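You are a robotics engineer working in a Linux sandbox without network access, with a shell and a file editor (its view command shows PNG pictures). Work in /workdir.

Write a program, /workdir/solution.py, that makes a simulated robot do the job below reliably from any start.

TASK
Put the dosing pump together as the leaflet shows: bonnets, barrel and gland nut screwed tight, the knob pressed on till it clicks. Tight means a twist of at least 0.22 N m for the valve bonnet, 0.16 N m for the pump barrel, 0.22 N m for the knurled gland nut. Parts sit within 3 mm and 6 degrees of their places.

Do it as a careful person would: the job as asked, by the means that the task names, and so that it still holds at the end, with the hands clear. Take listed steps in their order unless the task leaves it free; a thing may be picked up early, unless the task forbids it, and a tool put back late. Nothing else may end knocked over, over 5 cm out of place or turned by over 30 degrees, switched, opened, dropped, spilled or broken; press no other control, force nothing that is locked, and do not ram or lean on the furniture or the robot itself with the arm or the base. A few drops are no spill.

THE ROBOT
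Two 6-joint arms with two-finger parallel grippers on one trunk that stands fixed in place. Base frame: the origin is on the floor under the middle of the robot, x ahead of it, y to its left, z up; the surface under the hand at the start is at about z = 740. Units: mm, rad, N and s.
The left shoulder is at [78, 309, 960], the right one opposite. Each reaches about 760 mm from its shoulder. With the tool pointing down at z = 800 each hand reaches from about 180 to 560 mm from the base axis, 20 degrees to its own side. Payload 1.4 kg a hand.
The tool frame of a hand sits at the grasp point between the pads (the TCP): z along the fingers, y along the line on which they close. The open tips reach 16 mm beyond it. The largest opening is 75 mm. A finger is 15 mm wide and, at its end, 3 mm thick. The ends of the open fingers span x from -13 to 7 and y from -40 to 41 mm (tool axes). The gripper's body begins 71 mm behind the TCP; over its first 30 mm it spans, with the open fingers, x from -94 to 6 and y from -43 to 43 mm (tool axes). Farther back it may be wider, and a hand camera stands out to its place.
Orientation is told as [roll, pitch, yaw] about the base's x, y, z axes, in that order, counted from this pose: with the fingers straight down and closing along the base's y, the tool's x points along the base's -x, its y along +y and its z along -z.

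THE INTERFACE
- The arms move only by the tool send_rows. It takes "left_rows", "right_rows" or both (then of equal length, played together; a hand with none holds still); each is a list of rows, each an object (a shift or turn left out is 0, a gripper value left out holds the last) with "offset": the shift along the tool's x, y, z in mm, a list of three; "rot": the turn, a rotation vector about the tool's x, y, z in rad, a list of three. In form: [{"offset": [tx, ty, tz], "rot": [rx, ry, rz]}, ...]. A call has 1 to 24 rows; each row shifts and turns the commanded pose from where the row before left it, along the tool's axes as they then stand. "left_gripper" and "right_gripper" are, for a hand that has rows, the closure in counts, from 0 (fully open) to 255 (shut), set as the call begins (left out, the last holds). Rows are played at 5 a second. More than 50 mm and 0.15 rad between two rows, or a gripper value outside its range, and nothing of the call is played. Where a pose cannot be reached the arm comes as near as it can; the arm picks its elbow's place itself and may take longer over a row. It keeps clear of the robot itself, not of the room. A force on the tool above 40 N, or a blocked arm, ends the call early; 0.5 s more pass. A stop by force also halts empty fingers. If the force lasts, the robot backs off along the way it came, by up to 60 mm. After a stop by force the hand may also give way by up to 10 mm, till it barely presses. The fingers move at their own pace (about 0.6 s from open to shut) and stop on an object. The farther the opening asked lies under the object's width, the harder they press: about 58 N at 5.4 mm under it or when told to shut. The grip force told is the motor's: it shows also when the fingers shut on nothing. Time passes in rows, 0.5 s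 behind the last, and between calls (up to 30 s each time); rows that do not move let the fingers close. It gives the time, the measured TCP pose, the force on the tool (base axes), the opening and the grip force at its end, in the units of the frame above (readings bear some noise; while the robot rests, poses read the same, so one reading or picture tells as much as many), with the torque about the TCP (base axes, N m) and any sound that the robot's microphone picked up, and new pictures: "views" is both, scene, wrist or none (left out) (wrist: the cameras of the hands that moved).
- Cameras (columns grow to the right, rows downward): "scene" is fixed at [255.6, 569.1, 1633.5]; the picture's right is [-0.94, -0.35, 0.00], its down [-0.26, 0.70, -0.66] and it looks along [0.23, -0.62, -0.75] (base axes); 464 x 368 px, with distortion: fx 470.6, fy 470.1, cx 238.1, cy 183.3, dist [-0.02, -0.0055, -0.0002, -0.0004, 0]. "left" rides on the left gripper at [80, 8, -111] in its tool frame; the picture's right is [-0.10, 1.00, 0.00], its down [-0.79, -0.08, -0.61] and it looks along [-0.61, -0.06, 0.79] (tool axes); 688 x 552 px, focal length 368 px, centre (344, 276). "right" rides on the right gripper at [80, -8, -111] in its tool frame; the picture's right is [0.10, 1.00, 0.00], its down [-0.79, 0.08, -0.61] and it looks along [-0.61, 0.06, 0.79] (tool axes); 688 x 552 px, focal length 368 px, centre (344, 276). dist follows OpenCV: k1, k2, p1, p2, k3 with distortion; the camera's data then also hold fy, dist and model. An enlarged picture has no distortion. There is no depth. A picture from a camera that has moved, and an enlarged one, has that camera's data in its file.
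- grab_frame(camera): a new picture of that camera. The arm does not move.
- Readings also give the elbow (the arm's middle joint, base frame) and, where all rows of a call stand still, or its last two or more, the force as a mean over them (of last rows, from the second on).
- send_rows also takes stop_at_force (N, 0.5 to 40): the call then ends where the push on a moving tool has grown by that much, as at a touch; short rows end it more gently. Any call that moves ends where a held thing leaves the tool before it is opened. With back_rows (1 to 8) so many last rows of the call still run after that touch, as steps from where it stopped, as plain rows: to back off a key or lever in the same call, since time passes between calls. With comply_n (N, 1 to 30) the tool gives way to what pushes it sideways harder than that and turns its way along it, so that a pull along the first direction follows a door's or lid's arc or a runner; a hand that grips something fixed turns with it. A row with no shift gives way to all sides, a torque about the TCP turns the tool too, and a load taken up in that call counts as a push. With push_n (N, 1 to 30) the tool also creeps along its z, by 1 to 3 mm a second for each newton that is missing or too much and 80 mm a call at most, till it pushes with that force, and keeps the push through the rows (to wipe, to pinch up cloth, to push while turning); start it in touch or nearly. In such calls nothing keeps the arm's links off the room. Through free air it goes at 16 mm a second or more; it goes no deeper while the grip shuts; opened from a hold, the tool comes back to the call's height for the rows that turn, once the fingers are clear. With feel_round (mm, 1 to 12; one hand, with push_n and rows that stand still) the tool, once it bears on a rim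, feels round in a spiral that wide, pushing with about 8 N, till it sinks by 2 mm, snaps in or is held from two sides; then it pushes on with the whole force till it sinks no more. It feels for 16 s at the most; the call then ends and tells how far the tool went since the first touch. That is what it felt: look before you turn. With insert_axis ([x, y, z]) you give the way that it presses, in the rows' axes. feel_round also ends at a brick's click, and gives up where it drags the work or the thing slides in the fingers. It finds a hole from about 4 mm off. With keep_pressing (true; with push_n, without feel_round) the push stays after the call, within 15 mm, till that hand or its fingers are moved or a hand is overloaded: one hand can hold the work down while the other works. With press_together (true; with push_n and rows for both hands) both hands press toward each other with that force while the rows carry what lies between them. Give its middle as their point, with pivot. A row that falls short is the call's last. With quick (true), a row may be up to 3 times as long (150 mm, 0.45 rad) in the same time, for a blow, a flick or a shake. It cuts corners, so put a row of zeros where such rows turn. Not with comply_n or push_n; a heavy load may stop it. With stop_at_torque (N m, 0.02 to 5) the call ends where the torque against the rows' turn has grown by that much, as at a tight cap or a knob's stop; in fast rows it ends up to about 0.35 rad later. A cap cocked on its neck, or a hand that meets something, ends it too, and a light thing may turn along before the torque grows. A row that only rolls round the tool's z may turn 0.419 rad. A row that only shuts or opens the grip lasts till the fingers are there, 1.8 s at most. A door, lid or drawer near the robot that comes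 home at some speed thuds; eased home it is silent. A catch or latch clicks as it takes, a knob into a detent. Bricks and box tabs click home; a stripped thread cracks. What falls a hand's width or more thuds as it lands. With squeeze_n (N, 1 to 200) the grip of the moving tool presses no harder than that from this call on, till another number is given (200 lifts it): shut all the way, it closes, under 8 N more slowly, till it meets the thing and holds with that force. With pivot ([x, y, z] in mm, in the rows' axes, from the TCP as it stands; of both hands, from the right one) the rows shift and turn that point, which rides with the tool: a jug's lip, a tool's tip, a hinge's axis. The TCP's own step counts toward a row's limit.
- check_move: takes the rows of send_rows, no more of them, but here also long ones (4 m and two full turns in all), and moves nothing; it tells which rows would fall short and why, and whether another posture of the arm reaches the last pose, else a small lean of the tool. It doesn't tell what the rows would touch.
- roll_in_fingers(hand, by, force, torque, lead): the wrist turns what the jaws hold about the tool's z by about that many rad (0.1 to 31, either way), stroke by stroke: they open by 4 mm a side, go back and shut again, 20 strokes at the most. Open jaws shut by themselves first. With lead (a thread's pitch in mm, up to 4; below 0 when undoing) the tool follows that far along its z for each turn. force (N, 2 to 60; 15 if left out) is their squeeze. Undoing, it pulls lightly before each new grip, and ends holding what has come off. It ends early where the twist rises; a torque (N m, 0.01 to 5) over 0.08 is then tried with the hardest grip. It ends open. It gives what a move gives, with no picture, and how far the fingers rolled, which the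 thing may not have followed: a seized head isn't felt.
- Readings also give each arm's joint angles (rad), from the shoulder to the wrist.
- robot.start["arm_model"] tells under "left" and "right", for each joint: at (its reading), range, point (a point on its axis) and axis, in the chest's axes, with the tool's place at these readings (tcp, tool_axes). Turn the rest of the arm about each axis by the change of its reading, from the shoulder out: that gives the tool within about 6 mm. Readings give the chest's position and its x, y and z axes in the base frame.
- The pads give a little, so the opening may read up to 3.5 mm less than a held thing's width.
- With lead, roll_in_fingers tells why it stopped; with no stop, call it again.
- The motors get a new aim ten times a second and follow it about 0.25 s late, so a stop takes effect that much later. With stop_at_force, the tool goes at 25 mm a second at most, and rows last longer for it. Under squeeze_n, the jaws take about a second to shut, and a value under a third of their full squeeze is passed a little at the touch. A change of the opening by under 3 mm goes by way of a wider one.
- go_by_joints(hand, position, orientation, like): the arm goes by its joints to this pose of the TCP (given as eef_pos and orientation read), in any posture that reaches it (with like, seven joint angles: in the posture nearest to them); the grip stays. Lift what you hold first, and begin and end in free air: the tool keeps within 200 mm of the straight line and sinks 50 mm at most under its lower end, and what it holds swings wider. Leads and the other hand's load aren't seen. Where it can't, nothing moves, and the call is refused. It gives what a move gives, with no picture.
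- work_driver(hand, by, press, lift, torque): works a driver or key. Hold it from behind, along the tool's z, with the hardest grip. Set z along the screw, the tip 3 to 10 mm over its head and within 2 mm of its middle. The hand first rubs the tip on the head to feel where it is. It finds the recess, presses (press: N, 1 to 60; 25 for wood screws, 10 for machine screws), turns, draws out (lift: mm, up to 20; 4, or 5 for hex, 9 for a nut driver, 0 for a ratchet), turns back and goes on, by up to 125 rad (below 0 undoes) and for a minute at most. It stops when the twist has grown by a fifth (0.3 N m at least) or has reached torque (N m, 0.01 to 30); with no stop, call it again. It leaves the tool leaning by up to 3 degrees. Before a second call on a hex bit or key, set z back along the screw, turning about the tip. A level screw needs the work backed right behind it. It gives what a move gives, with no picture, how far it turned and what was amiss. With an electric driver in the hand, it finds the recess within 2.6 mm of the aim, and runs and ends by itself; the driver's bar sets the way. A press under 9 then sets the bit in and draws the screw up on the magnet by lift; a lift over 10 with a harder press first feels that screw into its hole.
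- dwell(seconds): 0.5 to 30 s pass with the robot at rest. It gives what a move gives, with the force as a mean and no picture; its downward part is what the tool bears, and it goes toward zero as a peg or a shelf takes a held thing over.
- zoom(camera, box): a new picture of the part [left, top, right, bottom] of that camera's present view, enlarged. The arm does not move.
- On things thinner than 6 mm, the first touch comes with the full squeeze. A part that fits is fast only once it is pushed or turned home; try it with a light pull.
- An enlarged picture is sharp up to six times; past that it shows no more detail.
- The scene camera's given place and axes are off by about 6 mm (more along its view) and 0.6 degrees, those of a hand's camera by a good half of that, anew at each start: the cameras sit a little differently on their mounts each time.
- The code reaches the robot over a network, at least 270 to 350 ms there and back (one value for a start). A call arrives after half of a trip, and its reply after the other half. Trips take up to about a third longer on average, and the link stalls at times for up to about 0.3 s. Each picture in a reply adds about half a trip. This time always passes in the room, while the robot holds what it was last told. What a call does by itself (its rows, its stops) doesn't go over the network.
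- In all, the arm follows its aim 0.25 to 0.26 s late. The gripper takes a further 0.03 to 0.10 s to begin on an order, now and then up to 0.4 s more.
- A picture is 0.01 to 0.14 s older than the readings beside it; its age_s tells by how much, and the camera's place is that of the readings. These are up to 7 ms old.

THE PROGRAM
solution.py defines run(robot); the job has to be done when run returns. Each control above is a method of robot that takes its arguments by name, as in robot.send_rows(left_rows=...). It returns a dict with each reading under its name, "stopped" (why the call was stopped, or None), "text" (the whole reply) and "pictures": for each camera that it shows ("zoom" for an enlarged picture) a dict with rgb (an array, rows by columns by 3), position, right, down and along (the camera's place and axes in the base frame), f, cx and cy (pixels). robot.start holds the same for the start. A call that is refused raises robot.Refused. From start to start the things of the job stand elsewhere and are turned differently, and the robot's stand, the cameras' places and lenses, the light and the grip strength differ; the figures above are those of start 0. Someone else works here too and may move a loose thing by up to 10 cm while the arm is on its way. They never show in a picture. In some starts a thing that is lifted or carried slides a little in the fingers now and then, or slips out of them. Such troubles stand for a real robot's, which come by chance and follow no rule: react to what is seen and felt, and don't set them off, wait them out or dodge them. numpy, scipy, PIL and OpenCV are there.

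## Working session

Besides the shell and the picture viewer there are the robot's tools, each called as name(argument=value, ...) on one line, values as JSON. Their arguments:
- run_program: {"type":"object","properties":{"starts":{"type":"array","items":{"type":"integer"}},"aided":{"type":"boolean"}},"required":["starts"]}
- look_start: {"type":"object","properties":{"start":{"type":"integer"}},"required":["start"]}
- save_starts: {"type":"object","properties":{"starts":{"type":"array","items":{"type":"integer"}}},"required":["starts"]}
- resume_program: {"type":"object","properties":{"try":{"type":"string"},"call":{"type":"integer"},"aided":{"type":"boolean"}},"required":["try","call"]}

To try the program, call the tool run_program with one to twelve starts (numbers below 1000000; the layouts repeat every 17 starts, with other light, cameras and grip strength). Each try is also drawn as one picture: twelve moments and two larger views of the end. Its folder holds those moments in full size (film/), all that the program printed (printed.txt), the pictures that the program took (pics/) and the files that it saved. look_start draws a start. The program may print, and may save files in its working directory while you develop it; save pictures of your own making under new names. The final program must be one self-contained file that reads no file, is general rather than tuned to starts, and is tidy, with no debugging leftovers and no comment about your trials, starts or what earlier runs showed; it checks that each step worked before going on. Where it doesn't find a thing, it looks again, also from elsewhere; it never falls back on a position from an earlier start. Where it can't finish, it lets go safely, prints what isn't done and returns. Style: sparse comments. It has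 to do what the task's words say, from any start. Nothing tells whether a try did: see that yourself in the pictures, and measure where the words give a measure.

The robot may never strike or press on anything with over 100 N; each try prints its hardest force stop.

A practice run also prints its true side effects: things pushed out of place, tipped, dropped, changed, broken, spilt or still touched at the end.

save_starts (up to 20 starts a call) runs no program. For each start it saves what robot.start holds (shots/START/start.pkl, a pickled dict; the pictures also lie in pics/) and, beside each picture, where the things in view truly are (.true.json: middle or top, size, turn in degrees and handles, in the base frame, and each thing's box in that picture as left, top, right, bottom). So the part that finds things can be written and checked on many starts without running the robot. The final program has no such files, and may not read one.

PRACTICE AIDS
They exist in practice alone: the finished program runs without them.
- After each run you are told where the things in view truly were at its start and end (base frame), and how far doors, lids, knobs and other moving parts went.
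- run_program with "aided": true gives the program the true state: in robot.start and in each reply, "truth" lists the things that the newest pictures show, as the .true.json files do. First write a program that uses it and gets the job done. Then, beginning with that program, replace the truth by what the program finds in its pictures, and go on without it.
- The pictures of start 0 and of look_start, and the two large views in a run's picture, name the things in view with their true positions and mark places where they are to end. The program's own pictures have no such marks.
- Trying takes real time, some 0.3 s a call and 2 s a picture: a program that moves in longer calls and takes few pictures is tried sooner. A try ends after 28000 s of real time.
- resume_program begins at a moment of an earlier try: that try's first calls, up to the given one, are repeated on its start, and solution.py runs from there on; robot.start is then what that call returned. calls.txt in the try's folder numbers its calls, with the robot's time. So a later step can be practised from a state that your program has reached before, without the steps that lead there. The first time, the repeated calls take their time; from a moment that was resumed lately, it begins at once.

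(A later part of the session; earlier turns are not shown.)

```bash
cd /workdir && cat src/scene.py src/plan.py
```

```text
COUNT = {"nut": 1, "barrel": 1, "bush": 1, "ring": 1, "knob": 1, "piston": 1, "boss": 1, "bonnet": 2, "seat": 2,
         "poppet": 2, "port": 2, "spring": 2}
DECK, SPACING = 779.75, 78.0


def quality(view, sight):
    edges, paint, halo = view.scores(sight.shape, sight.middle[None], sight.axis, 200)[0]
    return sight.score + .3 * edges + .3 * paint - (0 if sight.shape.paint == "grey" else .3 * halo)


class Scene(World):
    def __init__(self):
        super().__init__()
        self.things, self.boxes, self.screws = [], [], []
        self.mat = self.leaflet = self.tray = None

    def of(self, kind):
        return [thing for thing in self.things if thing.kind == kind]

    def loose(self, kind):
        return [thing for thing in self.of(kind) if thing.loose]

    def forget(self, thing):
        self.things.remove(thing)

    def unhidden(self, look, thing, lower=0):
        """A test of which points about the thing's middle, in the camera's axes, have nothing before them."""
        C, middle = look.camera, thing.middle
        start = max(1, -lower)
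        way, tests = unit(C[:3, 3] - middle), []
        for solid in self.things + self.boxes:
            along = (solid.middle - middle) @ way
            if solid is not thing and norm(solid.middle - middle - max(along, 0) * way) < solid.size + thing.size:
                reach = solid.size + thing.size
                tests.append((solid, np.arange(max(start, along - reach), along + reach, 1 + solid.size / 40)[:, None]))

        def clear(P):
            P = (P @ C[:3, :3].T + middle)[..., None, :]
            rays = unit(C[:3, 3] - P)
            return np.all([solid.distance(P + steps * rays).min(-1, initial=1) > .2 for solid, steps in tests], 0)
        return clear

    def locate(self, look, thing, slack):
        """Look for a thing round the place where the picture should show it."""
        C, shape = look.camera, thing.shape
        middle, axis, clear = apply(inv(C), thing.middle), thing.axis @ C[:3, :3], self.unhidden(look, thing)
        if middle[2] < 40 or not look.view.shows(look.view.pixel(middle + shape.radius * ROSE)).any():
            return None
        if thing.kind == "spring":
            if look.view.f / middle[2] < 2:
                return None
            return fit_coil(look.view, middle, axis, slack, lambda P: clear(P - middle))
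        if slack > 2:
            coarse = look.view.reduced(middle[2], 1)
            grid = np.linspace(-slack, slack, int(min(slack, 25)) * 2 + 1)
            places = middle + np.stack(np.meshgrid(grid, grid, 0), -1).reshape(-1, 3)
            middle = places[merit(shape, coarse.scores(shape, places, axis, 90)).argmax()]
        sight = look.view.reduced(middle[2], 2).refine(shape, middle, axis, 2, clear=clear)
        return look.view.reduced(middle[2], 5).refine(shape, sight.middle, axis, .4, clear=clear)

    def discover(self, look, shape, floor, count, trust):
        """Sights of upright parts anywhere in the picture; `trust` is how much their size and tilt may be off."""
        C = look.camera
        up, drop = C[2, :3], C[2, 3] - floor - shape.height / 2
        view = look.view.reduced(drop, 1.2)
        for _, middle in candidates(view, shape, up, drop, up, count, lambda P: self.in_workspace(apply(C, P))):
            sight = view.refine(shape, middle, up, 3, tilt=trust / 2, depth=trust / 2)
            off = np.hypot(-sight.middle @ up / drop - 1, norm(sight.axis - up) / 2) / trust
            yield sight._replace(score=quality(view, sight) - .04 * off ** 2)

    def settle(self, look, sight):
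        """Add a part in whatever pose it has, resting on what is under it."""
        C, shape = look.camera, sight.shape
        middle, axis = apply(C, sight.middle), C[:3, :3] @ sight.axis
        if shape.kind == "spring" and axis[2] < 0:
            axis = -axis
        axis = UP if axis[2] > .97 else axis
        ray = unit(middle - C[:3, 3])
        places = middle + np.arange(-25, 25, .5)[:, None] * ray
        points = part_points(shape, np.zeros(3), axis)
        gaps = np.min([(places[:, None] + points)[..., 2] - TABLE] + [box.distance(places[:, None] + points) for box in self.boxes], 0).min(1)
        middle = places[(np.abs(gaps) + .1 * norm(places - middle, axis=1)).argmin()]
        floor = min((TABLE, TABLE + 3, TABLE + 8, TABLE + 18, DECK), key=lambda z: abs(z + shape.height / 2 - middle[2]))
        thing = self.thing(shape, middle, axis, floor if axis is UP else None, 1.5)
        self.things.append(thing)
        self.see(look, thing, sight)
        self.solve()
        return thing

    def in_workspace(self, P, margin=40):
        inside = (P[..., 0] > 100) & (P[..., 0] < 900) & (np.abs(P[..., 1]) < 900)
        if self.mat is not None and P.size:
            inside &= sample(self.mat, Plan.cell(P)) < margin
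        if self.leaflet is None:
            return inside
        x, y, _ = np.moveaxis(apply(inv(self.leaflet), P), -1, 0)
        return inside & ((x < -10) | (np.abs(y) > 215))

    def match(self, look, sights):
        """The largest set of pairs of a known thing and a sight that one error of the camera explains."""
        pairs = [(thing, sight) for sight in sights for thing in self.of(sight.shape.kind)]
        if not pairs:
            return []
        r, J, A = self.residuals(look, pairs)
        S = J @ self.covariance @ J.T + A @ A.T + 2 * block_diag(*[sight.covariance for _, sight in pairs])

        def cost(chosen):
            i = (6 * np.array(chosen)[:, None] + np.arange(6)).ravel()
            return r[i] @ np.linalg.solve(S[np.ix_(i, i)], r[i])

        best, most = [], 0
        for first in range(len(pairs)):
            chosen = [first]
            while True:
                free = [k for k, (thing, sight) in enumerate(pairs)
                        if all(thing is not pairs[j][0] and sight is not pairs[j][1] for j in chosen)]
                least, k = min([(cost(chosen + [k]), k) for k in free], default=(np.inf, 0))
                if least > cost(chosen) + 25:
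                    break
                chosen.append(k)
            value = 30 * len(chosen) - cost(chosen) + .3 * cost([first])
            if value > most:
                best, most = chosen, value
        return [pairs[k] for k in best]

    def sights_in(self, look, kinds, trust):
        found = [sight for kind in kinds for sight in self.discover(look, SHAPES[kind], floor_of(kind), COUNT[kind] + 2, trust)]
        sights = []
        for sight in sorted(found, key=lambda s: -s.score - .15 * (s.shape.kind == "piston")):
            if sight.score > .82 and all(norm(np.cross(unit(sight.middle), s.middle)) > .8 * s.shape.radius for s in sights):
                sights.append(sight)
        return sights

    def take_in(self, look, sights):
        """Match what a wide picture shows with the things known so far; the rest is new."""
        pairs = self.match(look, sights)
        for sight in sights:
            if all(sight is not other for _, other in pairs):
                self.things.append(self.thing(sight.shape, apply(look.camera, sight.middle), UP, floor_of(sight.shape.kind)))
                pairs.append((self.things[-1], sight))
        for thing, sight in pairs:
            self.see(look, thing, sight)
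            thing.evidence += sight.score - .8
        self.solve()

    def make_sense(self, looks):
        """Find the things twice: the first round also corrects the cameras' places, the second relies on them."""
        for trust in (.08, .03):
            todo = [(look, self.sights_in(look, [kind for kind in COUNT if kind != "spring"], trust)) for look in looks]
            for look in looks:
                look.sights = []
            self.things, self.looks = [], []
            self.solve(1)
            while todo:
                k = np.argmax([100 * len(self.match(look, sights)) + len(sights) for look, sights in todo])
                self.take_in(*todo.pop(k))
            self.find_furniture(looks)
        self.choose()
        for look in looks:
            look.sights = [(thing, sight) for thing, sight in look.sights if thing in self.things]
        self.looks = [look for look in looks if look.sights]
        for look in looks:
            self.track(look)
        self.find_furniture(looks)

    def choose(self):
        """Keep the best of each kind, and the three ports that lie in a row."""
        found, self.things = self.things, []
        bosses, ports = ([thing for thing in found if thing.kind == kind] for kind in ("boss", "port"))
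        rows = [(b.middle[:2], p.middle[:2]) for b in bosses for p in ports]
        rows += [((p.middle[:2] + q.middle[:2]) / 2, p.middle[:2]) for p in ports for q in ports]
        rows = [(b, p, 2 * b - p) for b, p in rows if abs(norm(p - b) - SPACING) < 5]
        if rows:
            row = max(rows, key=lambda row: sum(t.evidence for t in bosses + ports for p in row if norm(t.middle[:2] - p) < 7))
            for kind, p in zip(("boss", "port", "port"), row):
                self.things.append(self.thing(SHAPES[kind], np.r_[p, DECK + SHAPES[kind].height / 2], UP, DECK, 3))
        for thing in sorted(found, key=lambda t: -t.evidence):
            apart = all(norm((thing.middle - t.middle)[:2]) > .8 * (thing.shape.radius + t.shape.radius) for t in self.things)
            if thing.floor == TABLE and apart and len(self.of(thing.kind)) < COUNT[thing.kind] and self.in_workspace(thing.middle):
                self.things.append(thing)

    def track(self, look, things=None):
        """Correct the places of the camera and of known things by a picture; gives the things that it confirms."""
        for thing in sorted(self.things if things is None else things, key=lambda t: -t.size):
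            sight = None if look.shows(thing) else self.locate(look, thing, np.clip(3 * self.doubt(look, thing), 1.5, 25))
            if sight is not None:
                off = norm(np.cross(unit(sight.middle), apply(inv(look.camera), thing.middle)))
                log("      track", thing.kind, sight.score, round(self.mismatch(look, thing, sight)), sight.middle - apply(inv(look.camera), thing.middle))
                if sight.score > LEAST.get(thing.kind, .5) - .04 + .2 * ramp(off, 1, 7) and self.mismatch(look, thing, sight) < 60:
                    self.see(look, thing, sight)
                    if thing.axis is not UP:
                        thing.axis = look.camera[:3, :3] @ sight.axis
        self.solve()
        return [thing for thing, _ in look.sights]

    def in_plain_view(self, look, thing):
        P = apply(inv(look.camera), part_points(thing.shape, thing.middle, thing.axis))
        middle = apply(inv(look.camera), thing.middle)
        return 60 < middle[2] < 400 and np.mean(look.view.shows(look.view.pixel(P)) & self.unhidden(look, thing)(P - middle)) > .9

    def spot(self, look, kind):
        """Add a part of this kind that the picture shows standing where nothing is known to be."""
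        for sight in self.sights_in(look, [kind], .03):
            middle = apply(look.camera, sight.middle)
            if all(norm(level(middle - t.middle)) > .8 * (t.shape.radius + sight.shape.radius) for t in self.things):
                return self.settle(look, sight)

    def notice_moves(self, look, seen):
        """Follow loose parts that someone has put elsewhere."""
        for thing in list(self.things):
            if thing.loose and thing not in seen and thing.kind != "spring" and self.in_plain_view(look, thing):
                if self.spot(look, thing.kind):
                    log("MOVED", thing.kind, thing.middle, self.things[-1].middle)
                    self.forget(thing)

    def find_furniture(self, looks):
        """The leaflet, the pump's body and the tray beside it, as obstacles."""
        plan, along = Plan(looks), np.linspace(-195, 195, 27)
        self.leaflet = plan.fit([("white", [(x, y) for x in (4, 14) for y in along]),
                                 ("table", [(x, y) for x in (-4, -14) for y in along]),
                                 ("table", [(0, y) for y in (-240, -220, 220, 240)] * 2)])
        self.mat, self.boxes, self.screws = plan.mat(), [], []
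        if self.leaflet is not None:
            self.boxes.append(Box(self.leaflet @ pose(rot(rad([0, 27, 0])), [103, 0, 115]), [40, 210, 152]))
        if self.pump is not None:
            tops = CORNERS * [88, 50, 0]
            trays = [self.pump @ pose(np.eye(3), corner * [270, 19.5, 0]) for corner in CORNERS]
            self.tray = max(trays, key=lambda T: plan.read("black", apply(T, np.r_[tops, .9 * tops, 1.1 * tops])).mean())
            self.boxes += [Box(self.tray, [107, 65, 3]), Box(self.tray, [88, 50, 18]), Box(self.pump, [130, 46, 8]),
                           Box(self.pump, [104, 30, DECK - TABLE])]
            self.screws = np.r_[apply(self.tray, CORNERS * [98, 57, 0] + 6 * UP), apply(self.pump, CORNERS * [123, 38, 0] + 11 * UP)]

    @property
    def pump(self):
        if len(self.of("port")) == 2 and len(self.of("boss")) == 1:
            a, b = (port.middle for port in self.of("port"))
            return pose(rot(np.arctan2(*(a - b)[1::-1]) * UP), np.r_[(a + b)[:2] / 2, TABLE])

    def glints(self, looks):
        """Places where a spring may be, the likeliest first."""
        places, values = [], []
        for look in looks:
            C, view = look.camera, look.view
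            up, drop = C[2, :3], C[2, 3] - TABLE - 12
            for value, middle in candidates(view, SHAPES["spring"], up, drop, up, 14, lambda P: self.in_workspace(apply(C, P))):
                p = apply(C, middle)
                ray = p + np.arange(-10, 150, 3.)[:, None] * unit(C[:3, 3] - p)
                if all(thing.distance(ray).min() > 3 for thing in self.things) and all(norm(ray - s, axis=1).min() > 7 for s in self.screws):
                    places.append(p)
                    values.append(value * (1 if self.in_workspace(p, 3) and p[0] < 750 else .4))
        places, values = np.reshape(places, (-1, 3)), np.array(values)
        near = norm(places[:, None] - places, axis=-1) < 12
        support = (near @ values ** 2) ** .5
        return [places[near[i]].mean(0) for i in peaks(places, support, 14, 12, 0)]


class Plan:
    """The table from above, in colour classes, as the pictures show it."""
    CORNER, CELL = np.array([60., -960]), 1.5

    def __init__(self, looks):
        cells = np.stack(np.meshgrid(np.arange(680), np.arange(1280), indexing="ij"), -1)
        P = np.float32(np.concatenate([self.CORNER + cells * self.CELL, np.full((680, 1280, 1), TABLE + 1.5)], -1))
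        sums, count = dict.fromkeys(("white", "black", "table"), 0), 1e-3
        for look in looks:
            T = np.float32(inv(look.camera))
            Q = P @ T[:3, :3].T + T[:3, 3]
            uv = look.view.pixel(Q)
            weight = look.view.shows(uv) * (Q[..., 2] > 0) * (300 / norm(Q, axis=-1)) ** 4
            count = count + weight
            for name in sums:
                sums[name] = sums[name] + weight * cv2.remap(look.view.maps[name], np.float32(uv), None, cv2.INTER_LINEAR)
        self.maps = {name: np.float32((total + 3e-4) / count) for name, total in sums.items()}

    @classmethod
    def cell(cls, P):
        return ((P[..., :2] - cls.CORNER) / cls.CELL)[..., ::-1]

    def read(self, name, P):
        return sample(self.maps[name], self.cell(P))

    def mat(self):
        """How far each place is from the mat that the parts stand on."""
        points = cv2.findNonZero(cv2.erode(np.uint8(self.maps["table"] > .7), np.ones((21, 21))))
        if points is not None:
            off = cv2.fillConvexPoly(np.ones_like(self.maps["table"], np.uint8), cv2.convexHull(points), 0)
            return cv2.distanceTransform(off, cv2.DIST_L2, 3) * self.CELL

    def fit(self, pattern):
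        """The pose on the table at which each group of points shows its colour class, if there is one."""
        best, spans, counts = np.array([650., 0, 0]), np.array([300, 600, 1.3]), (41, 61, 27)
        for blur in (5, 2, 1, .5):
            grid = best + np.stack(np.meshgrid(*[np.linspace(-s, s, n) for s, n in zip(spans, counts)]), -1).reshape(-1, 3)
            at, turned, score = np.complex64(grid[:, 0] + 1j * grid[:, 1]), np.complex64(np.exp(1j * grid[:, 2])), 0
            for name, points in pattern:
                image = cv2.GaussianBlur(self.maps[name], (0, 0), blur)
                for x, y in points:
                    p = (at + turned * complex(x, y) - complex(*self.CORNER)) / self.CELL
                    score = score + sample(image, np.stack([p.imag, p.real], -1))
            best, spans, counts = grid[score.argmax()], 3 * spans / np.subtract(counts, 1), (13, 13, 13)
        if score.max() > .6 * sum(len(points) for _, points in pattern):
            return pose(rot(best[2] * UP), np.r_[best[:2], TABLE])


def level(v):
    return np.r_[v[:2], 0]


def floor_of(kind):
    return DECK if kind in ("port", "boss") else TABLE


ROSE = np.array([[0, 0, 0], [1, 0, 0], [0, 1, 0], [-1, 0, 0], [0, -1, 0]])
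CORNERS = np.array([[1, 1, 0], [1, -1, 0], [-1, -1, 0], [-1, 1, 0]])
LEAST = {"spring": .36, "bonnet": .43, "boss": .47}


# Where the fingertips end above a part's bottom, and the width between the pads there.
GRIP = {"seat": (10, 28), "poppet": (15, 19), "spring": (4, 14), "ring": (1.8, 39), "bush": (8.5, 38), "bonnet": (29, 30),
        "barrel": (42, 40), "nut": (6, 50), "piston": (68, 12), "knob": (5, 26)}
PINCH, RUN_UP = np.array([0, 0, 9.0]), 20
TURNS, LEANS = rad(np.arange(-115, 116, 5.)), rad(np.arange(-35, 66, 5.))
Load = namedtuple("Load", "shape middle axis")


def box_points(low, high, step):
    grid = np.stack(np.meshgrid(*[np.linspace(a, b, int((b - a) / step) + 2) for a, b in zip(low, high)]), -1).reshape(-1, 3)
    return grid[((grid == low) | (grid == high)).any(1)]


BODY = np.vstack([box_points([-92, -44, -100], [6, 44, -64], 14), box_points([-80, -40, -200], [-8, 40, -100], 25),
                  box_points([0, -6, -140], [64, 6, -124], 16), box_points([68, -22, -136], [100, 22, -108], 14)])


@lru_cache
def hand_points(width):
    """Points on the hand, in the tool's frame."""
    points = []
    for z in (15, 11, 6, 0, -7, -14, -22, -30, -40, -52, -62):
        near, far, thick = (np.interp(-z, -FINGER[:, 0], FINGER[:, k]) for k in (1, 2, 3))
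        points += [(x, side * (width / 2 + y), z) for x in np.linspace(near, far, 3 + int(z < 0) + int(z < -25))
                   for y in (0, thick) for side in (1, -1)]
    return np.vstack([points, BODY])


def part_points(shape, middle, axis):
    x, a = unit(np.cross(axis, [.3, .5, .2])), np.arange(10)[:, None] * np.pi / 5
    circle = np.cos(a) * x + np.sin(a) * np.cross(axis, x)
    return np.vstack([middle + (z - shape.height / 2) * axis + r * circle for r, z in shape.hull])


def clearances(T, points, solids):
    """The gaps at each tool pose between the points and the table and each solid; more is asked far from the tips."""
    P, extra = apply(T, points), .07 * np.clip(norm((points - PINCH)[:, ::2], axis=1) - 8, 0, 80)
    gaps = [(P[..., 2] - TABLE - extra).min(-1)]
    for solid in solids:
        near = np.abs(P - solid.middle).max(-1) < solid.size + 30
        if near.any():
            gap = np.full(near.shape, 99.)
            gap[near] = solid.distance(P[near])
            gaps.append((gap - extra).min(-1))
    return np.array(gaps)


def crowding(T, points, solids):
    gaps = clearances(T, points, solids)
    return np.where(gaps > 0, np.maximum(4 / (gaps.clip(0) + .7) - .25, 0), np.inf).sum(0)


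def strain(arm, T):
    """The joint angles for tool poses, and a cost that grows toward the arm's limits and is infinite past them."""
    q, stretch = arm.rig.joints(T)
    low, high = arm.chain.range.T
    true = q + np.maximum(arm.rig.bend(q, 0), 0)
    room = np.degrees(np.minimum(q - low, high - true).min(-1))
    stretch = np.maximum(stretch, np.cos((q[..., 2] - arm.chain.zero[2]) / 2))
    near = np.minimum(norm(apply(T, [90, 0, -120])[..., :2] - arm.chain.base, axis=-1), norm(T[..., :2, 3] - arm.chain.base, axis=-1) - 60)
    chest = np.minimum(apply(T, [90, 0, -120])[..., 0], T[..., 0, 3])
    cost = 3 * ramp(stretch, .9, .995) ** 2 + 2 * ramp(room, 10, 1.5) ** 2 + 2 * ramp(near, 230, 170) + ramp(abs(q[..., 4] - np.pi / 2), .3, 1.3)
    return q, np.where((room > 1.5) & (stretch < .995) & (near > 170) & (chest > 110), cost, np.inf)


def held(shape, slant, tips, aside=0):
    """A part between the fingers, upright when they lean by `slant`, with their tips so far above its bottom."""
    forward, _, up = attitude(0, slant)
    lean = min(abs(slant), 1.2)
    rise = tips + 6 * np.cos(lean) + 5.8 * np.sin(lean)
    return Load(shape, PINCH + (shape.height / 2 - rise) * up + aside * forward, up)


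def carrying(load, middle, heading, tilt=0):
    """Tool poses that hold a load with its middle there and its top tilted so far toward the heading."""
    forward = unit(np.cross([0, 1, 0], load.axis))
    R = rot(np.multiply.outer(heading, UP)) @ rot([0, tilt, 0]) @ np.array([forward, np.cross(load.axis, forward), load.axis])
    return pose(R, middle - R @ load.middle)


def bearing(v):
    return np.arctan2(v[1], v[0])


def effort(arm, T, rise, widths, solids):
    """The cost of coming down to each tool pose from `rise` above it."""
    cost = np.max([strain(arm, shifted(T, height * UP))[1] for height in (0, rise, rise + RUN_UP)], 0)
    ok = np.isfinite(cost)
    if ok.any():
        points = np.vstack([hand_points(width) for width in widths])
        cost[ok] += np.max([crowding(shifted(T[ok], height * UP), points, solids) for height in (0, 10, rise)], 0)
    return cost


def best_heading(arm, load, middle, rise, widths, solids, tilt=0, turns=TURNS):
    """The cheapest heading to come down on a place, and its cost."""
    headings = bearing(middle[:2] - arm.chain.base) + turns
    T = carrying(load, middle, headings, tilt)
    cost = effort(arm, T, rise, widths, solids) + .1 * np.abs(np.sin(turns))
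    sight = middle + np.linspace(.1, .8, 20)[:, None] * (apply(T, arm.rig.mount[:3, 3]) + rise * UP - middle)[:, None]
    cost += 1.2 * np.any([solid.distance(sight).min(1) < 2 for solid in solids if isinstance(solid, Thing) and norm(solid.middle - middle) < 200], 0)
    return cost.min(), headings[cost.argmin()]


def widest_stroke(arm, load, middle, rise, width, solids):
    """The headings between which the hand can swing furthest round a part."""
    headings = bearing(middle[:2] - arm.chain.base) + TURNS
    T = carrying(load, middle, headings)
    ok = strain(arm, T)[1] < 1.6
    if ok.any():
        ok[ok] = crowding(T[ok], hand_points(width), solids) < 1.6
    runs = np.flatnonzero(np.diff(np.r_[0, ok, 0])).reshape(-1, 2)
    low, high = max(runs, key=np.ptp, default=(0, 1))
    entry = effort(arm, T[low:high], rise, [width], solids) + .1 * np.arange(high - low)[::-1]
    return (headings[high - 1], headings[low], headings[low + entry.argmin()]) if np.isfinite(entry.min()) else (0, 0, 0)


def route(arm, goal, solids, opening):
    """A joint path to a tool pose, clear of the solids and as low as can be."""
    ends, points = np.array([arm.q, arm.rig.joints(goal)[0]]), np.vstack([hand_points(round(arm.width)), hand_points(opening)])
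    if arm.load is not None:
        points = np.vstack([points, part_points(*arm.load)])
    best, widest = None, -np.inf
    for height, pull in [(height, pull) for pull in (0, 70, 150) for height in (0, 800, 830, 860, 890, 920, 950, 990)]:
        vias = [ends[0], raised(arm, ends[0], height, pull), raised(arm, ends[1], height, pull), ends[1]]
        path = np.vstack([np.linspace(a, b, int(norm(b - a) / .02) + 2) for a, b in zip(vias, vias[1:])])
        T = arm.rig.tool(path)
        gaps = clearances(T, points, solids).min(0)
        wanted = np.min([np.full(len(T), 16)] + [min(gaps[k], 16) - 1.5 + .15 * norm(T[:, :3, 3] - T[k, :3, 3], axis=1) for k in (0, -1)], 0)
        spare = (gaps - wanted).min() - 30 * np.isinf(strain(arm, T[5:-5])[1]).mean() if len(T) > 10 else (gaps - wanted).min()
        if spare > widest:
            best, widest = path, spare
        if spare > -.5:
            break
    if widest < -12:
        raise Trouble(f"the {arm.hand} hand finds no free way")
    return best


def raised(arm, q, height, pull):
    """The posture lifted to a height and drawn toward the shoulder, leaning more where the arm needs it."""
    T = arm.rig.tool(q)
    out = unit(np.r_[T[:2, 3] - arm.chain.base, 0])
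    pull = min(pull, max(0, norm(T[:2, 3] - arm.chain.base) - 330))
    place = T[:3, 3] + max(0, height - T[2, 3]) * UP - pull * out
    if norm(place - T[:3, 3]) < 1:
        return q
    options, cost = strain(arm, pose(rot(np.multiply.outer(rad(np.arange(0, 40, 3.)), np.cross(out, UP))) @ T[:3, :3], place))
    return options[(cost + .15 * np.arange(len(cost))).argmin()] if np.isfinite(cost).any() else q
```

```bash
cd /workdir && cat src/dev.py ex12.py ed.py lg.sh tr.py t10.py lib.py; ls runs | tail -20; ls runs/020_start0 | head -30
```

```text
import pickle, time, traceback, os
np.set_printoptions(precision=2, suppress=True, linewidth=200)
DUMPS, ROBOT = [], []


def log(*a):
    with open("log.txt", "a") as f:
        print(len(ROBOT[0].log) - 1, *["%.2f" % x if isinstance(x, (float, np.floating)) else x for x in a], file=f)


class Logged:
    def __init__(self, robot):
        self.robot, self.start, self.Refused, self.log = robot, robot.start, robot.Refused, []
        self.keep("start", {}, robot.start)
        ROBOT.append(self)

    def keep(self, name, kw, r):
        e = {k: v for k, v in r.items() if k != "pictures"}
        e["pictures"] = {c: dict({k: v for k, v in p.items() if k != "rgb"}, jpg=cv2.imencode(".jpg", p["rgb"][..., ::-1], [1, 97, cv2.IMWRITE_JPEG_SAMPLING_FACTOR, cv2.IMWRITE_JPEG_SAMPLING_FACTOR_444])[1]) for c, p in (r.get("pictures") or {}).items()}
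        self.log.append((name, kw, e))

    def count(self):
        return len(self.log) - 1

    def save(self):
        pickle.dump(DUMPS, open("dumps.pkl", "wb"))
        pickle.dump(self.log, open("log.pkl", "wb"))

    def __getattr__(self, name):
        def call(**kw):
            r = getattr(self.robot, name)(**kw)
            self.keep(name, kw, r)
            return r
        return call


def _observe(self, arm, look, *a, _plain=Cell.observe, **kw):
    seen = _plain(self, arm, look, *a, **kw)
    DUMPS.append(dict(i=len(ROBOT[0].log) - 1, hand=arm.hand, C=look.camera, M=arm.rig.mount, width=arm.width, table=look.view.table,
                      load=arm.load and (arm.load.shape.kind, *arm.load[1:]), boxes=[(b.T, b.half) for b in self.scene.boxes], errors=arm.rig.errors.copy(),
                      things=[(t.kind, t.middle.copy(), t.axis, t in seen) for t in self.scene.things], wobble=look.wobble))
    return seen
Cell.observe = _observe


import io, zlib, base64


def _named():
    g = globals()
    named = {k: v for k, v in g.items() if isinstance(v, type) and v.__module__ == __name__}
    named.update({"shape:" + k: v for k, v in SHAPES.items()}, UP=UP, WOBBLE=Rig.WOBBLE, STRAINED=Rig.STRAINED, robot=ROBOT[0])
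    return named


def checkpoint(cell):
    ids = {id(v): k for k, v in _named().items()}
    class P(pickle.Pickler):
        def persistent_id(self, o):
            return "view" if isinstance(o, View) else ids.get(id(o))
    for arm in cell.arms:
        arm.reply = {k: v for k, v in arm.reply.items() if k != "pictures"}
    f = io.BytesIO()
    P(f).dump((cell, ROBOT[0].count(), {k: v for k, v in ROBOT[0].start.items() if k != "pictures"},
               {c: dict(p, rgb=p["rgb"] * 0) for c, p in ROBOT[0].start["pictures"].items()}))
    open("state_%d.pkl" % ROBOT[0].count(), "wb").write(zlib.compress(f.getvalue()))
    log("CHECKPOINT")


def restore(data):
    named = _named()
    class U(pickle.Unpickler):
        def persistent_load(self, k):
            return named.get(k)
    cell, n, start, pictures = U(io.BytesIO(zlib.decompress(data))).load()
    ROBOT[0].start = dict(start, pictures=pictures)
    ROBOT[0].log = [("skip", {}, {"pictures": {}})] * n + ROBOT[0].log[:1]
    return cell


def truth(arm, name, near=None):
    found = [t for t in arm.reply.get("truth") or [] if name in t["name"]]
    if near is not None and found:
        found = [min(found, key=lambda t: norm(np.array(t["centre"][:2]) - near[:2]))]
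    return [(t["centre"], t["yaw"], t["tilt"]) for t in found]
def run(robot):
    robot = Logged(robot); t0 = time.time()
    try:
        if STATE:
            c = restore(STATE)
        else:
            c = Assembly(robot); c.survey()
            log([(t.kind, t.middle.round().tolist()) for t in c.scene.things])
            checkpoint(c)
        for kind in PLACES:
            for site in c.sites(kind):
                if all(t.kind != kind for t in c.stack(site)):
                    thing = c.fit(kind, site)
                    if kind in THREADS:
                        c.screw(thing, site)
                    checkpoint(c)
        for arm in c.arms: c.park(arm)
    except Exception:
        log(traceback.format_exc())
        print(traceback.format_exc()[-100:])
    finally:
        log("CPU", time.process_time(), time.time() - t0, __import__("resource").getrusage(0).ru_maxrss // 1000)
        robot.save()
def sub(f,a,b):
    f='/workdir/src/%s.py'%f; s=open(f).read(); assert s.count(a)==1,(f,a,s.count(a)); open(f,'w').write(s.replace(a,b))
def between(f,a,b,new):
    f='/workdir/src/%s.py'%f; s=open(f).read(); assert s.count(a)==1,(f,a,s.count(a)); i=s.index(a); j=s.index(b,i+1) if b else len(s); open(f,'w').write(s[:i]+new+s[j:])
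#!/bin/bash
awk -v a=$2 -v b=$3 '$1>=a && $1<=b' runs/$1/log.txt | grep -v "${4:-track}" | cut -c1-${W:-190} | sed 's/  */ /g; s/\[ /[/g'
from lib import *
L=getlog(sys.argv[1]); last={}
for i,(n,kw,e) in enumerate(L):
    if len(sys.argv)>3 and not int(sys.argv[3])<=i<=int(sys.argv[4]): continue
    T=[(tuple(int(x) for x in t['centre']),t['tilt']) for t in e.get('truth') or [] if sys.argv[2] in t['name']]
    new=[t for t in T if t not in last]; last.update(dict.fromkeys(T))
    if new: print(i,new,end='; ')
print()
import os; os.environ['MODS']='kin shapes vision coil world scene'
from lib import *
from types import SimpleNamespace as NS
ims=[]
for a in sys.argv[1:]:
    run,*I=a.split(':'); L=getlog(run); D={d['i']:d for d in pickle.load(open(f'runs/{run}/dumps.pkl','rb'))}
    for i in map(int,I):
        d=D[i]; p=unjpg(list(L[i][2]['pictures'].values())[0]); C=d['C']; sc=Scene()
        sc.things=[Thing(sc,SHAPES[k],m,ax,None,1) for k,m,ax,_ in d['things'] if k!='piston']
        v=View(p['rgb'],p['f'],np.array([p['cx'],p['cy']])-.5,np.ones(p['rgb'].shape[:2],np.uint8),d['table']); v.free&=mask_fingers(v,inv(d['M']),d['width'],1.2)
        if d['load']: k,m,ax=d['load']; v.hide(SHAPES[k],apply(inv(d['M']),m),ax@d['M'][:3,:3])
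        b=sc.of('barrel')[0].middle; rod=Thing(sc,SHAPES['rod'],np.r_[b[:2],898.5],UP,None,1)
        s=sc.locate(NS(camera=C,view=v),rod,13)
        if s is None: print(run,i,None); continue
        m=apply(C,s.middle); ray=m-C[:3,3]; m=m+ray*(898.5-m[2])/ray[2]
        tr=[t for t in L[i-(L[i][0]=='zoom')][2]['truth'] if t['name']=='piston']; tb=[t for t in L[i-(L[i][0]=='zoom')][2]['truth'] if 'barrel' in t['name']]
        print(run,i,round(s.score,2),(m-b)[:2],tr and tb and (np.array(tr[0]['centre'])-tb[0]['centre'])[:2]*2,C[:3,:3]@s.axis)
        axes,step=facing(s.middle,s.axis); E=s.shape.aspect(int(step))[0]; uv=v.pixel((E[:,:3]-[0,0,8])@axes.T+s.middle)
        mid=(uv.min(0)+uv.max(0))/2; k=150/2/(np.ptp(uv,axis=0).max()*.9)
        im=cv2.warpAffine(p['rgb'],np.float32([[k,0,75-k*mid[0]],[0,k,75-k*mid[1]]]),(150,150),flags=cv2.INTER_CUBIC); dots(im,(uv-mid)*k+75,r=10); ims.append(im)
sheet(ims,'v/a.png',8)
import sys,json,glob,pickle,time,os
def log(*a): pass
for _m in os.environ.get('MODS','kin shapes vision').split(): exec(compile(open(f'/workdir/src/{_m}.py').read(),f'src/{_m}.py','exec'))
np.set_printoptions(precision=2,suppress=True,linewidth=200)
def load(f):
    p=json.load(open(f[:-4]+'.json')); p['rgb']=cv2.imread(f)[...,::-1].copy(); return p
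def campose(p):
    u,_,vt=np.linalg.svd(np.array([p['right'],p['down'],p['along']],float).T);return pose(u@vt,p['position'])
def rdg(r,h): return pose(Rotation.from_euler("xyz", r[h + "_orientation"]).as_matrix() @ DOWN, r[h + "_eef_pos"])
def sheet(ims,f,cols=4):
    ims=list(ims)+[ims[0]*0]*(-len(ims)%cols)
    cv2.imwrite(f,np.vstack([np.hstack(ims[i:i+cols]) for i in range(0,len(ims),cols)])[...,::-1])
def dots(im,uv,col=(0,255,0),r=12):
    for p in uv: cv2.circle(im,tuple(np.round(np.clip(p,-1e4,1e4)*16).astype(int)),r,col,-1,cv2.LINE_AA,4)
RUNS=sorted(glob.glob('/workdir/runs/00[78]_start*'),key=lambda s:int(s.split('start')[1]))
def unjpg(p):
    if 'rgb' not in p: p['rgb']=cv2.imdecode(p['jpg'],1)[...,::-1].copy()
    return p
def getlog(run):
    L=pickle.load(open(glob.glob(f'/workdir/runs/{run}/log.pkl')[0],'rb'))
    return L
016_start5
017_start5
018_start0
018_start11
018_start12
018_start2
018_start4
018_start7
019_start0
019_start11
019_start12
019_start2
019_start4
019_start7
020_start0
020_start11
020_start12
020_start2
020_start4
020_start7
calls.txt
dumps.pkl
film
film.png
log.pkl
log.txt
pics
printed.txt
solution.py
state_102.pkl
state_22.pkl
state_34.pkl
state_48.pkl
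state_53.pkl
state_64.pkl
state_74.pkl
state_88.pkl
```

View /workdir/runs/020_start11/film.png

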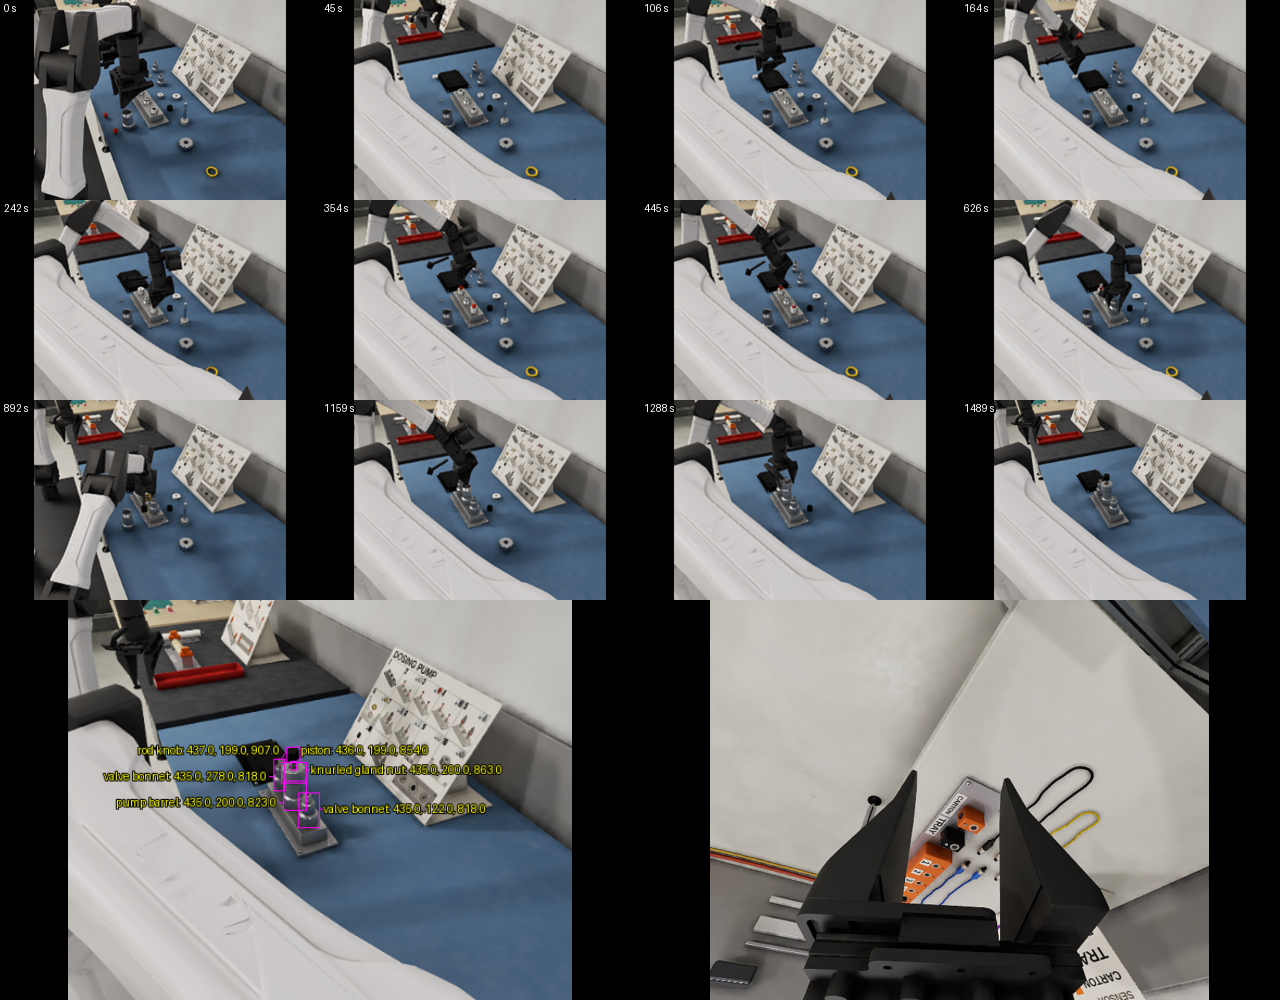

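```bash
cd /workdir && export OMP_NUM_THREADS=1 && python t10.py 020_start4:309:310:317:323 020_start7:376:377:384:449 020_start11:299:300:307:374 020_start12:373:374:381:387:559; du -sh runs; df -h /workdir | tail -1
```

```text
020_start4 309 0.54 [-8.32  1.74] [-8.  0.] [-0.02  0.01  1.  ]
020_start4 310 0.54 [-8.34  1.68] [-8.  0.] [-0.03  0.    1.  ]
020_start4 317 0.45 [-10.57   2.09] [-8.  0.] [0.02 0.04 1.  ]
020_start4 323 0.41 [-8.27  1.76] [ 8. -2.] [ 0.04 -0.04  1.  ]
020_start7 376 0.74 [ 0.77 -0.35] [0. 0.] [ 0.   -0.01  1.  ]
020_start7 377 0.71 [ 0.89 -0.21] [0. 0.] [ 0.   -0.01  1.  ]
020_start7 384 0.6 [-10.3 -15.5] [6. 6.] [ 0.03 -0.    1.  ]
020_start7 449 None
020_start11 299 0.56 [-0.01 -0.09] [0. 0.] [-0.02  0.03  1.  ]
020_start11 300 0.61 [-0.56  0.23] [0. 0.] [-0.02  0.01  1.  ]
020_start11 307 0.6 [-0.42  0.07] [0. 0.] [0.   0.01 1.  ]
020_start11 374 0.41 [-16.55   3.39] [0. 0.] [ 0.01 -0.04  1.  ]
020_start12 373 0.66 [-8.01 -3.69] [-8. -4.] [-0.05 -0.01  1.  ]
020_start12 374 0.6 [-8.05 -3.68] [-8. -4.] [-0.03  0.    1.  ]
020_start12 381 0.63 [-8.56 -4.34] [-8. -4.] [-0.03  0.01  1.  ]
020_start12 387 0.62 [4.69 3.35] [6. 4.] [-0.06 -0.06  1.  ]
020_start12 559 0.3 [ -8.91 -18.52] [-2.  0.] [-0.06 -0.03  1.  ]
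1.2G	runs
/dev/vda        252G  2.8G   79G   4% /
```

View /workdir/v/a.png

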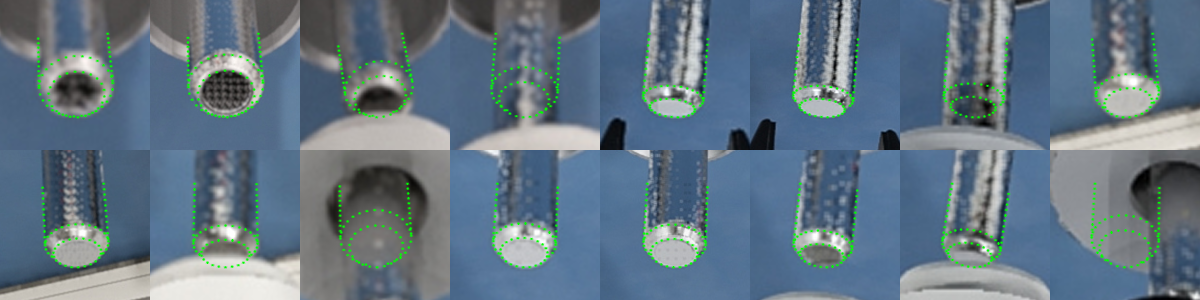

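```bash
cd /workdir && ./lg.sh 020_start4 290 420 "track\|turn\|shut"
```

```text
290 reading [0.69 2.01 0.88]
293 left piston False [0. 0. 0.] [310.69 122.01 740. ] [([314.0, 128.0, 792.0], -131.0, 0)]
293 fetch piston 0.39 inf 32
293 take piston [310.69 122.01 792.5 ] 0.37 left [15. -80.36 0. ]
299 down [0.68 0.25 0.43]
303 load piston 0.66 [-0.58 -0.07 -2.45] [0.71 0.14 -0.19]
303 hover [-1.23 2.53 -4.62] [-7.48 14.57]
304 gate [-0.29 -0.35 1.09] [-0.03 0.1 0.09 -0.16 0.07 0.11]
306 reading [0.08 -0.42 2.17]
307 load piston 0.19 [2.39 0.24 -3.34] [0.37 0.37 -0.09]
307 seen [0.27 -0.48 2.01] [0.8, 0.5, 0.6] [([485.0, 249.0, 855.0], -59.0, 0)]
310 left piston False [0. 0. -0.] [485.63 244.16 800. ] [([481.0, 250.0, 853.0], -59.0, 5)]
310 CHECKPOINT
310 fetch bush 0.22 inf 26
310 take bush [434.53 -60.89 748.04] 0.22 left [20. -43.93 0. ]
313 down [0.87 -0.46 0.88]
317 load bush 0.55 [0.09 0.07 -2.69] [-0.63 0.61 0.24]
317 hover [-1.52 0.11 -2.11] [-7.46 21.09]
318 gate [-0.32 -0.01 -0.01] [-0.01 0.41 -0.65 0.57 -0.05 -0.16]
320 reading [28.61 -3.48 44.88]
320 seen [28.61 -3.48 44.88] [-2.9, -0.2, 14.4] [([513.0, 246.0, 912.0], -161.0, 4)]
323 load bush 0.57 [-0.99 0.12 -7.6 ] [40.73 2.48 -0.11]
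323 SLID
323 hover [3.18 3.18 8.32] [-7.46 20.48]
330 gate [73.03 -7.17 -46.97] [0.37 1.66 -2.57 2.33 0.42 0.19]
336 gate [70.99 -7.13 -60.45] [0.19 -1.28 0.16 -0.03 -0.01 0.24]
342 gate [76. -8.49 -47.2 ] [0.09 0.4 -0.06 0.58 -0.04 0.31]
348 gate [67.4 -9.93 -69.68] [-0.26 0.12 -4.86 2.47 -0.31 -0.05]
351 reading [73. -10.95 -22.02]
351 seen [73. -10.95 -22.02] [-1.8, 0.3, 0.6] [([557.0, 240.0, 837.0], -157.0, 26)]
354 left bush False [0. 0. 0.] [485.63 244.16 856.3 ] [([557.0, 246.0, 748.0], -148.0, 0)]
354 CHECKPOINT
354 fetch nut inf 1.70 5
354 take nut [619.05 -126.04 752.46] 0.89 right [35. 17.29 0. ]
358 down [0.32 0.11 0.54]
362 load nut 0.77 [0.49 0.16 -0.33] [-0.16 -0.07 0.11]
362 hover [-5.16 -4.99 -7.03] [59.24 35.42]
363 gate [0.24 0.24 0.86] [-0.02 0.02 0.28 -0.41 -0.1 -0.12]
364 reading [1.61 1.43 2.89]
365 load nut 0.74 [0.1 0. -0.15] [0.01 -0. -0.01]
367 left nut True [0.52 1.18 0.4 ] [312.3 122.82 740.4 ] [([314.0, 126.0, 752.0], 164.0, 0)]
367 fetch nut 0.69 inf 26
367 take nut [312.3 122.82 752.9 ] 0.69 left [15. -80.06 0. ]
372 MOVED nut [312.32 122.79 752.9 ] [332.59 59.53 752.55]
372 TROUBLE the nut isn't where it was
372 CHECKPOINT
374 fetch nut 0.46 inf 26
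374 take nut [332.59 59.53 752.55] 0.46 left [25. -51.41 0. ]
377 down [0.29 -0.75 0.85]
381 load nut 0.64 [0.28 -0.05 -2.61] [-0.24 0.91 0.12]
381 hover [-7.24 3.69 -8.03] [-7.46 25.35]
383 gate [0.09 -0.49 -1.34] [0.02 -0.24 0.1 -0.03 0.18 -0.1 ]
385 reading [1.29 -0.28 3.16]
386 load nut 0.57 [0.73 0.11 -1.41] [0.62 0.06 -0.29]
386 seen [0.66 -0.19 3.41] [-0.1, 0.5, 0.2] [([486.0, 250.0, 874.0], -150.0, 2)]
388 left nut True [-0.13 0.07 1.03] [485.5 244.22 858.33] [([485.0, 250.0, 871.0], -150.0, 0)]
388 screw nut left [0. 107.55 -122.45 107.55]
390 centre [0.54 0.19 81.26]
408 STOP t: 1628.4 stopped in row 13 (left hand): the torque grew by the amount asked; the commanded pose is now the measured one
420 STOP t: 1662.3 stopped in row 6 (left hand): the torque grew by the amount asked; the commanded pose is now the measured one
```

```bash
cd /workdir && grep -h "STOP" runs/020_*/log.txt | grep -v "torque grew" | cut -c1-220 | head -12; echo; for s in 11 12 7 4; do grep -B1 "screwed" runs/020_start$s/log.txt | grep -v track | cut -c1-150 | sed 's/  */ /g'; done; echo; for s in 11 12 7 4; do awk '/turn/{l=$0} /screwed/{print l}' runs/020_start$s/log.txt | sed 's/  */ /g' | cut -c1-140; done; grep -h " left " runs/020_*/log.txt | grep -v "take\|screw\|STOP" | awk '{print $3,$4}' | sort | uniq -c
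```

```text
446 STOP t: 1741.2 stopped in row 1 (left hand): the force on the tool passed its limit at 40 N (the readings are from after the stop); the commanded pose is now the measured one
463 STOP t: 1796.5 stopped in row 1 (left hand): the force on the tool passed its limit at 40 N (the readings are from after the stop); the commanded pose is now the measured one
480 STOP t: 1848.3 stopped in row 1 (left hand): the force on the tool passed its limit at 40 N (the readings are from after the stop); the commanded pose is now the measured one
467 STOP t: 1833.2 stopped in row 12 (right hand): the arm was blocked (hand on something outside); the commanded pose is now the measured one
480 STOP t: 1877.6 stopped in row 8 (right hand): the force on the tool passed its limit at 42 N (the readings are from after the stop); the commanded pose is now the measured one
491 STOP t: 1913.9 stopped in row 12 (right hand): the force on the tool passed its limit at 42 N (the readings are from after the stop); the commanded pose is now the measured one
503 STOP t: 1951.2 stopped in row 12 (right hand): the force on the tool passed its limit at 41 N (the readings are from after the stop); the commanded pose is now the measured one
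513 STOP t: 1984.5 stopped in row 12 (right hand): the force on the tool passed its limit at 42 N (the readings are from after the stop); the commanded pose is now the measured one

160 screwed 734.03 True True [437.48 126.73 783.18] [([435.0, 122.0, 818.0], -90.0, 0)]
--
208 screwed 727.17 True True [436.59 283.6 783.73] [([435.0, 278.0, 818.0], 157.0, 0)]
--
284 screwed 729.01 True True [437.31 204.77 782.48] [([435.0, 200.0, 823.0], 137.0, 0)]
--
365 screwed 736.49 True True [437.43 204.74 849.77] [([435.0, 200.0, 863.0], 159.0, 0)]
192 screwed 728.50 True True [481.31 -74.27 783.58] [([485.0, -78.0, 818.0], 155.0, 0)]
--
251 screwed 740.27 True True [479.91 82.08 782.84] [([485.0, 78.0, 818.0], -161.0, 0)]
--
342 screwed 724.71 True True [480.76 3.56 783.39] [([485.0, 0.0, 823.0], 142.0, 0)]
--
551 screwed 732.41 True True [480.81 3.39 850.76] [([485.0, 0.0, 863.0], -95.0, 0)]
173 screwed 733.84 True True [480.21 17.54 783.48] [([485.0, 22.0, 818.0], 150.0, 0)]
--
223 screwed 728.17 True True [479.89 174.26 782.87] [([485.0, 178.0, 818.0], -39.0, 0)]
--
354 screwed 732.57 True True [479.5 96.79 783.42] [([485.0, 100.0, 823.0], 132.0, 0)]
--
439 screwed 739.57 True True [480.45 95.89 850.84] [([485.0, 100.0, 863.0], 150.0, 0)]
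149 screwed 757.57 True True [486.47 322.59 782.73] [([485.0, 328.0, 818.0], 88.0, 0)]
--
204 screwed 727.16 True True [484.83 166.03 783.46] [([485.0, 172.0, 818.0], -136.0, 0)]
--
276 screwed 734.04 True True [485.68 244.41 782.32] [([485.0, 250.0, 823.0], 77.0, 0)]
--
430 screwed 721.40 True True [485.75 244.05 850.34] [([485.0, 250.0, 863.0], -150.0, 0)]

157 turn [50.88 46.12] [-0.27 -0.97 1.05] [-3.0, 2.1, 0.9] [-0.09, -0.11, 0.52]
205 turn [43.35 39.24] [0.49 0.24 1.46] [-2.2, -0.5, 2.1] [-0.01, 0.34, 0.42]
281 turn [47.52 43.1 ] [0.36 0.03 0.95] [-2.9, 0.2, -0.4] [-0.11, -0.04, 0.56]
362 turn [54.17 48.9 ] [ 0.52 -0.14 1.07] [-0.3, -0.2, 0.3] [0.23, 0.07, 0.42]
189 turn [49.37 45.21] [-0.4 0.18 0.63] [-2.4, -0.2, 1.3] [-0.1, -0.17, 0.37]
248 turn [57.66 52.68] [-0.2 -1.49 1.46] [-1.4, -0.9, 1.6] [0.32, 0.35, 0.43]
339 turn [141.25 137.93] [-0.8 0.61 2.47] [-1.2, -3.9, 0.0] [0.17, -0.01, 0.59]
548 turn [41.74 36.14] [0.74 4.38 0.26] [3.0, 0.7, -0.4] [0.07, 0.14, 0.51]
170 turn [171.96 167.06] [-2.07 2.08 0.9 ] [-2.3, 1.2, 0.7] [0.13, 0.01, 0.49]
220 turn [44.58 40.83] [-0.2 0.3 1.11] [-3.4, -0.1, 0.9] [0.02, 0.04, 0.49]
351 turn [71.39 66.63] [1.42 1.08 0.65] [-4.5, 4.1, -0.3] [-0.56, -0.21, 0.37]
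436 turn [101.3 98.4] [ 0.33 -1.02 1.11] [2.7, -2.2, 1.7] [0.09, 0.11, 0.45]
146 turn [72.88 69.08] [5.39 5.93 2.36] [2.0, 2.0, 4.3] [0.08, 0.49, 0.37]
201 turn [48.05 42.29] [-0.53 -1.84 1.2 ] [-3.0, -0.4, 0.6] [-0.02, -0.22, 0.54]
273 turn [56.76 52.03] [0.3 0.53 1.65] [-2.7, 0.8, 0.4] [-0.11, -0.04, 0.44]
427 turn [39.7 36.94] [-0.2 -0.65 1.08] [-4.1, -0.2, 0.6] [-0.04, -0.08, 0.42]
      4 barrel True
      1 bonnet False
     10 bonnet True
      2 bush False
      2 bush True
      1 knob False
      2 knob True
      5 nut True
      5 piston False
     11 poppet True
      4 ring True
     12 seat True
     10 spring True
      3 the left
```

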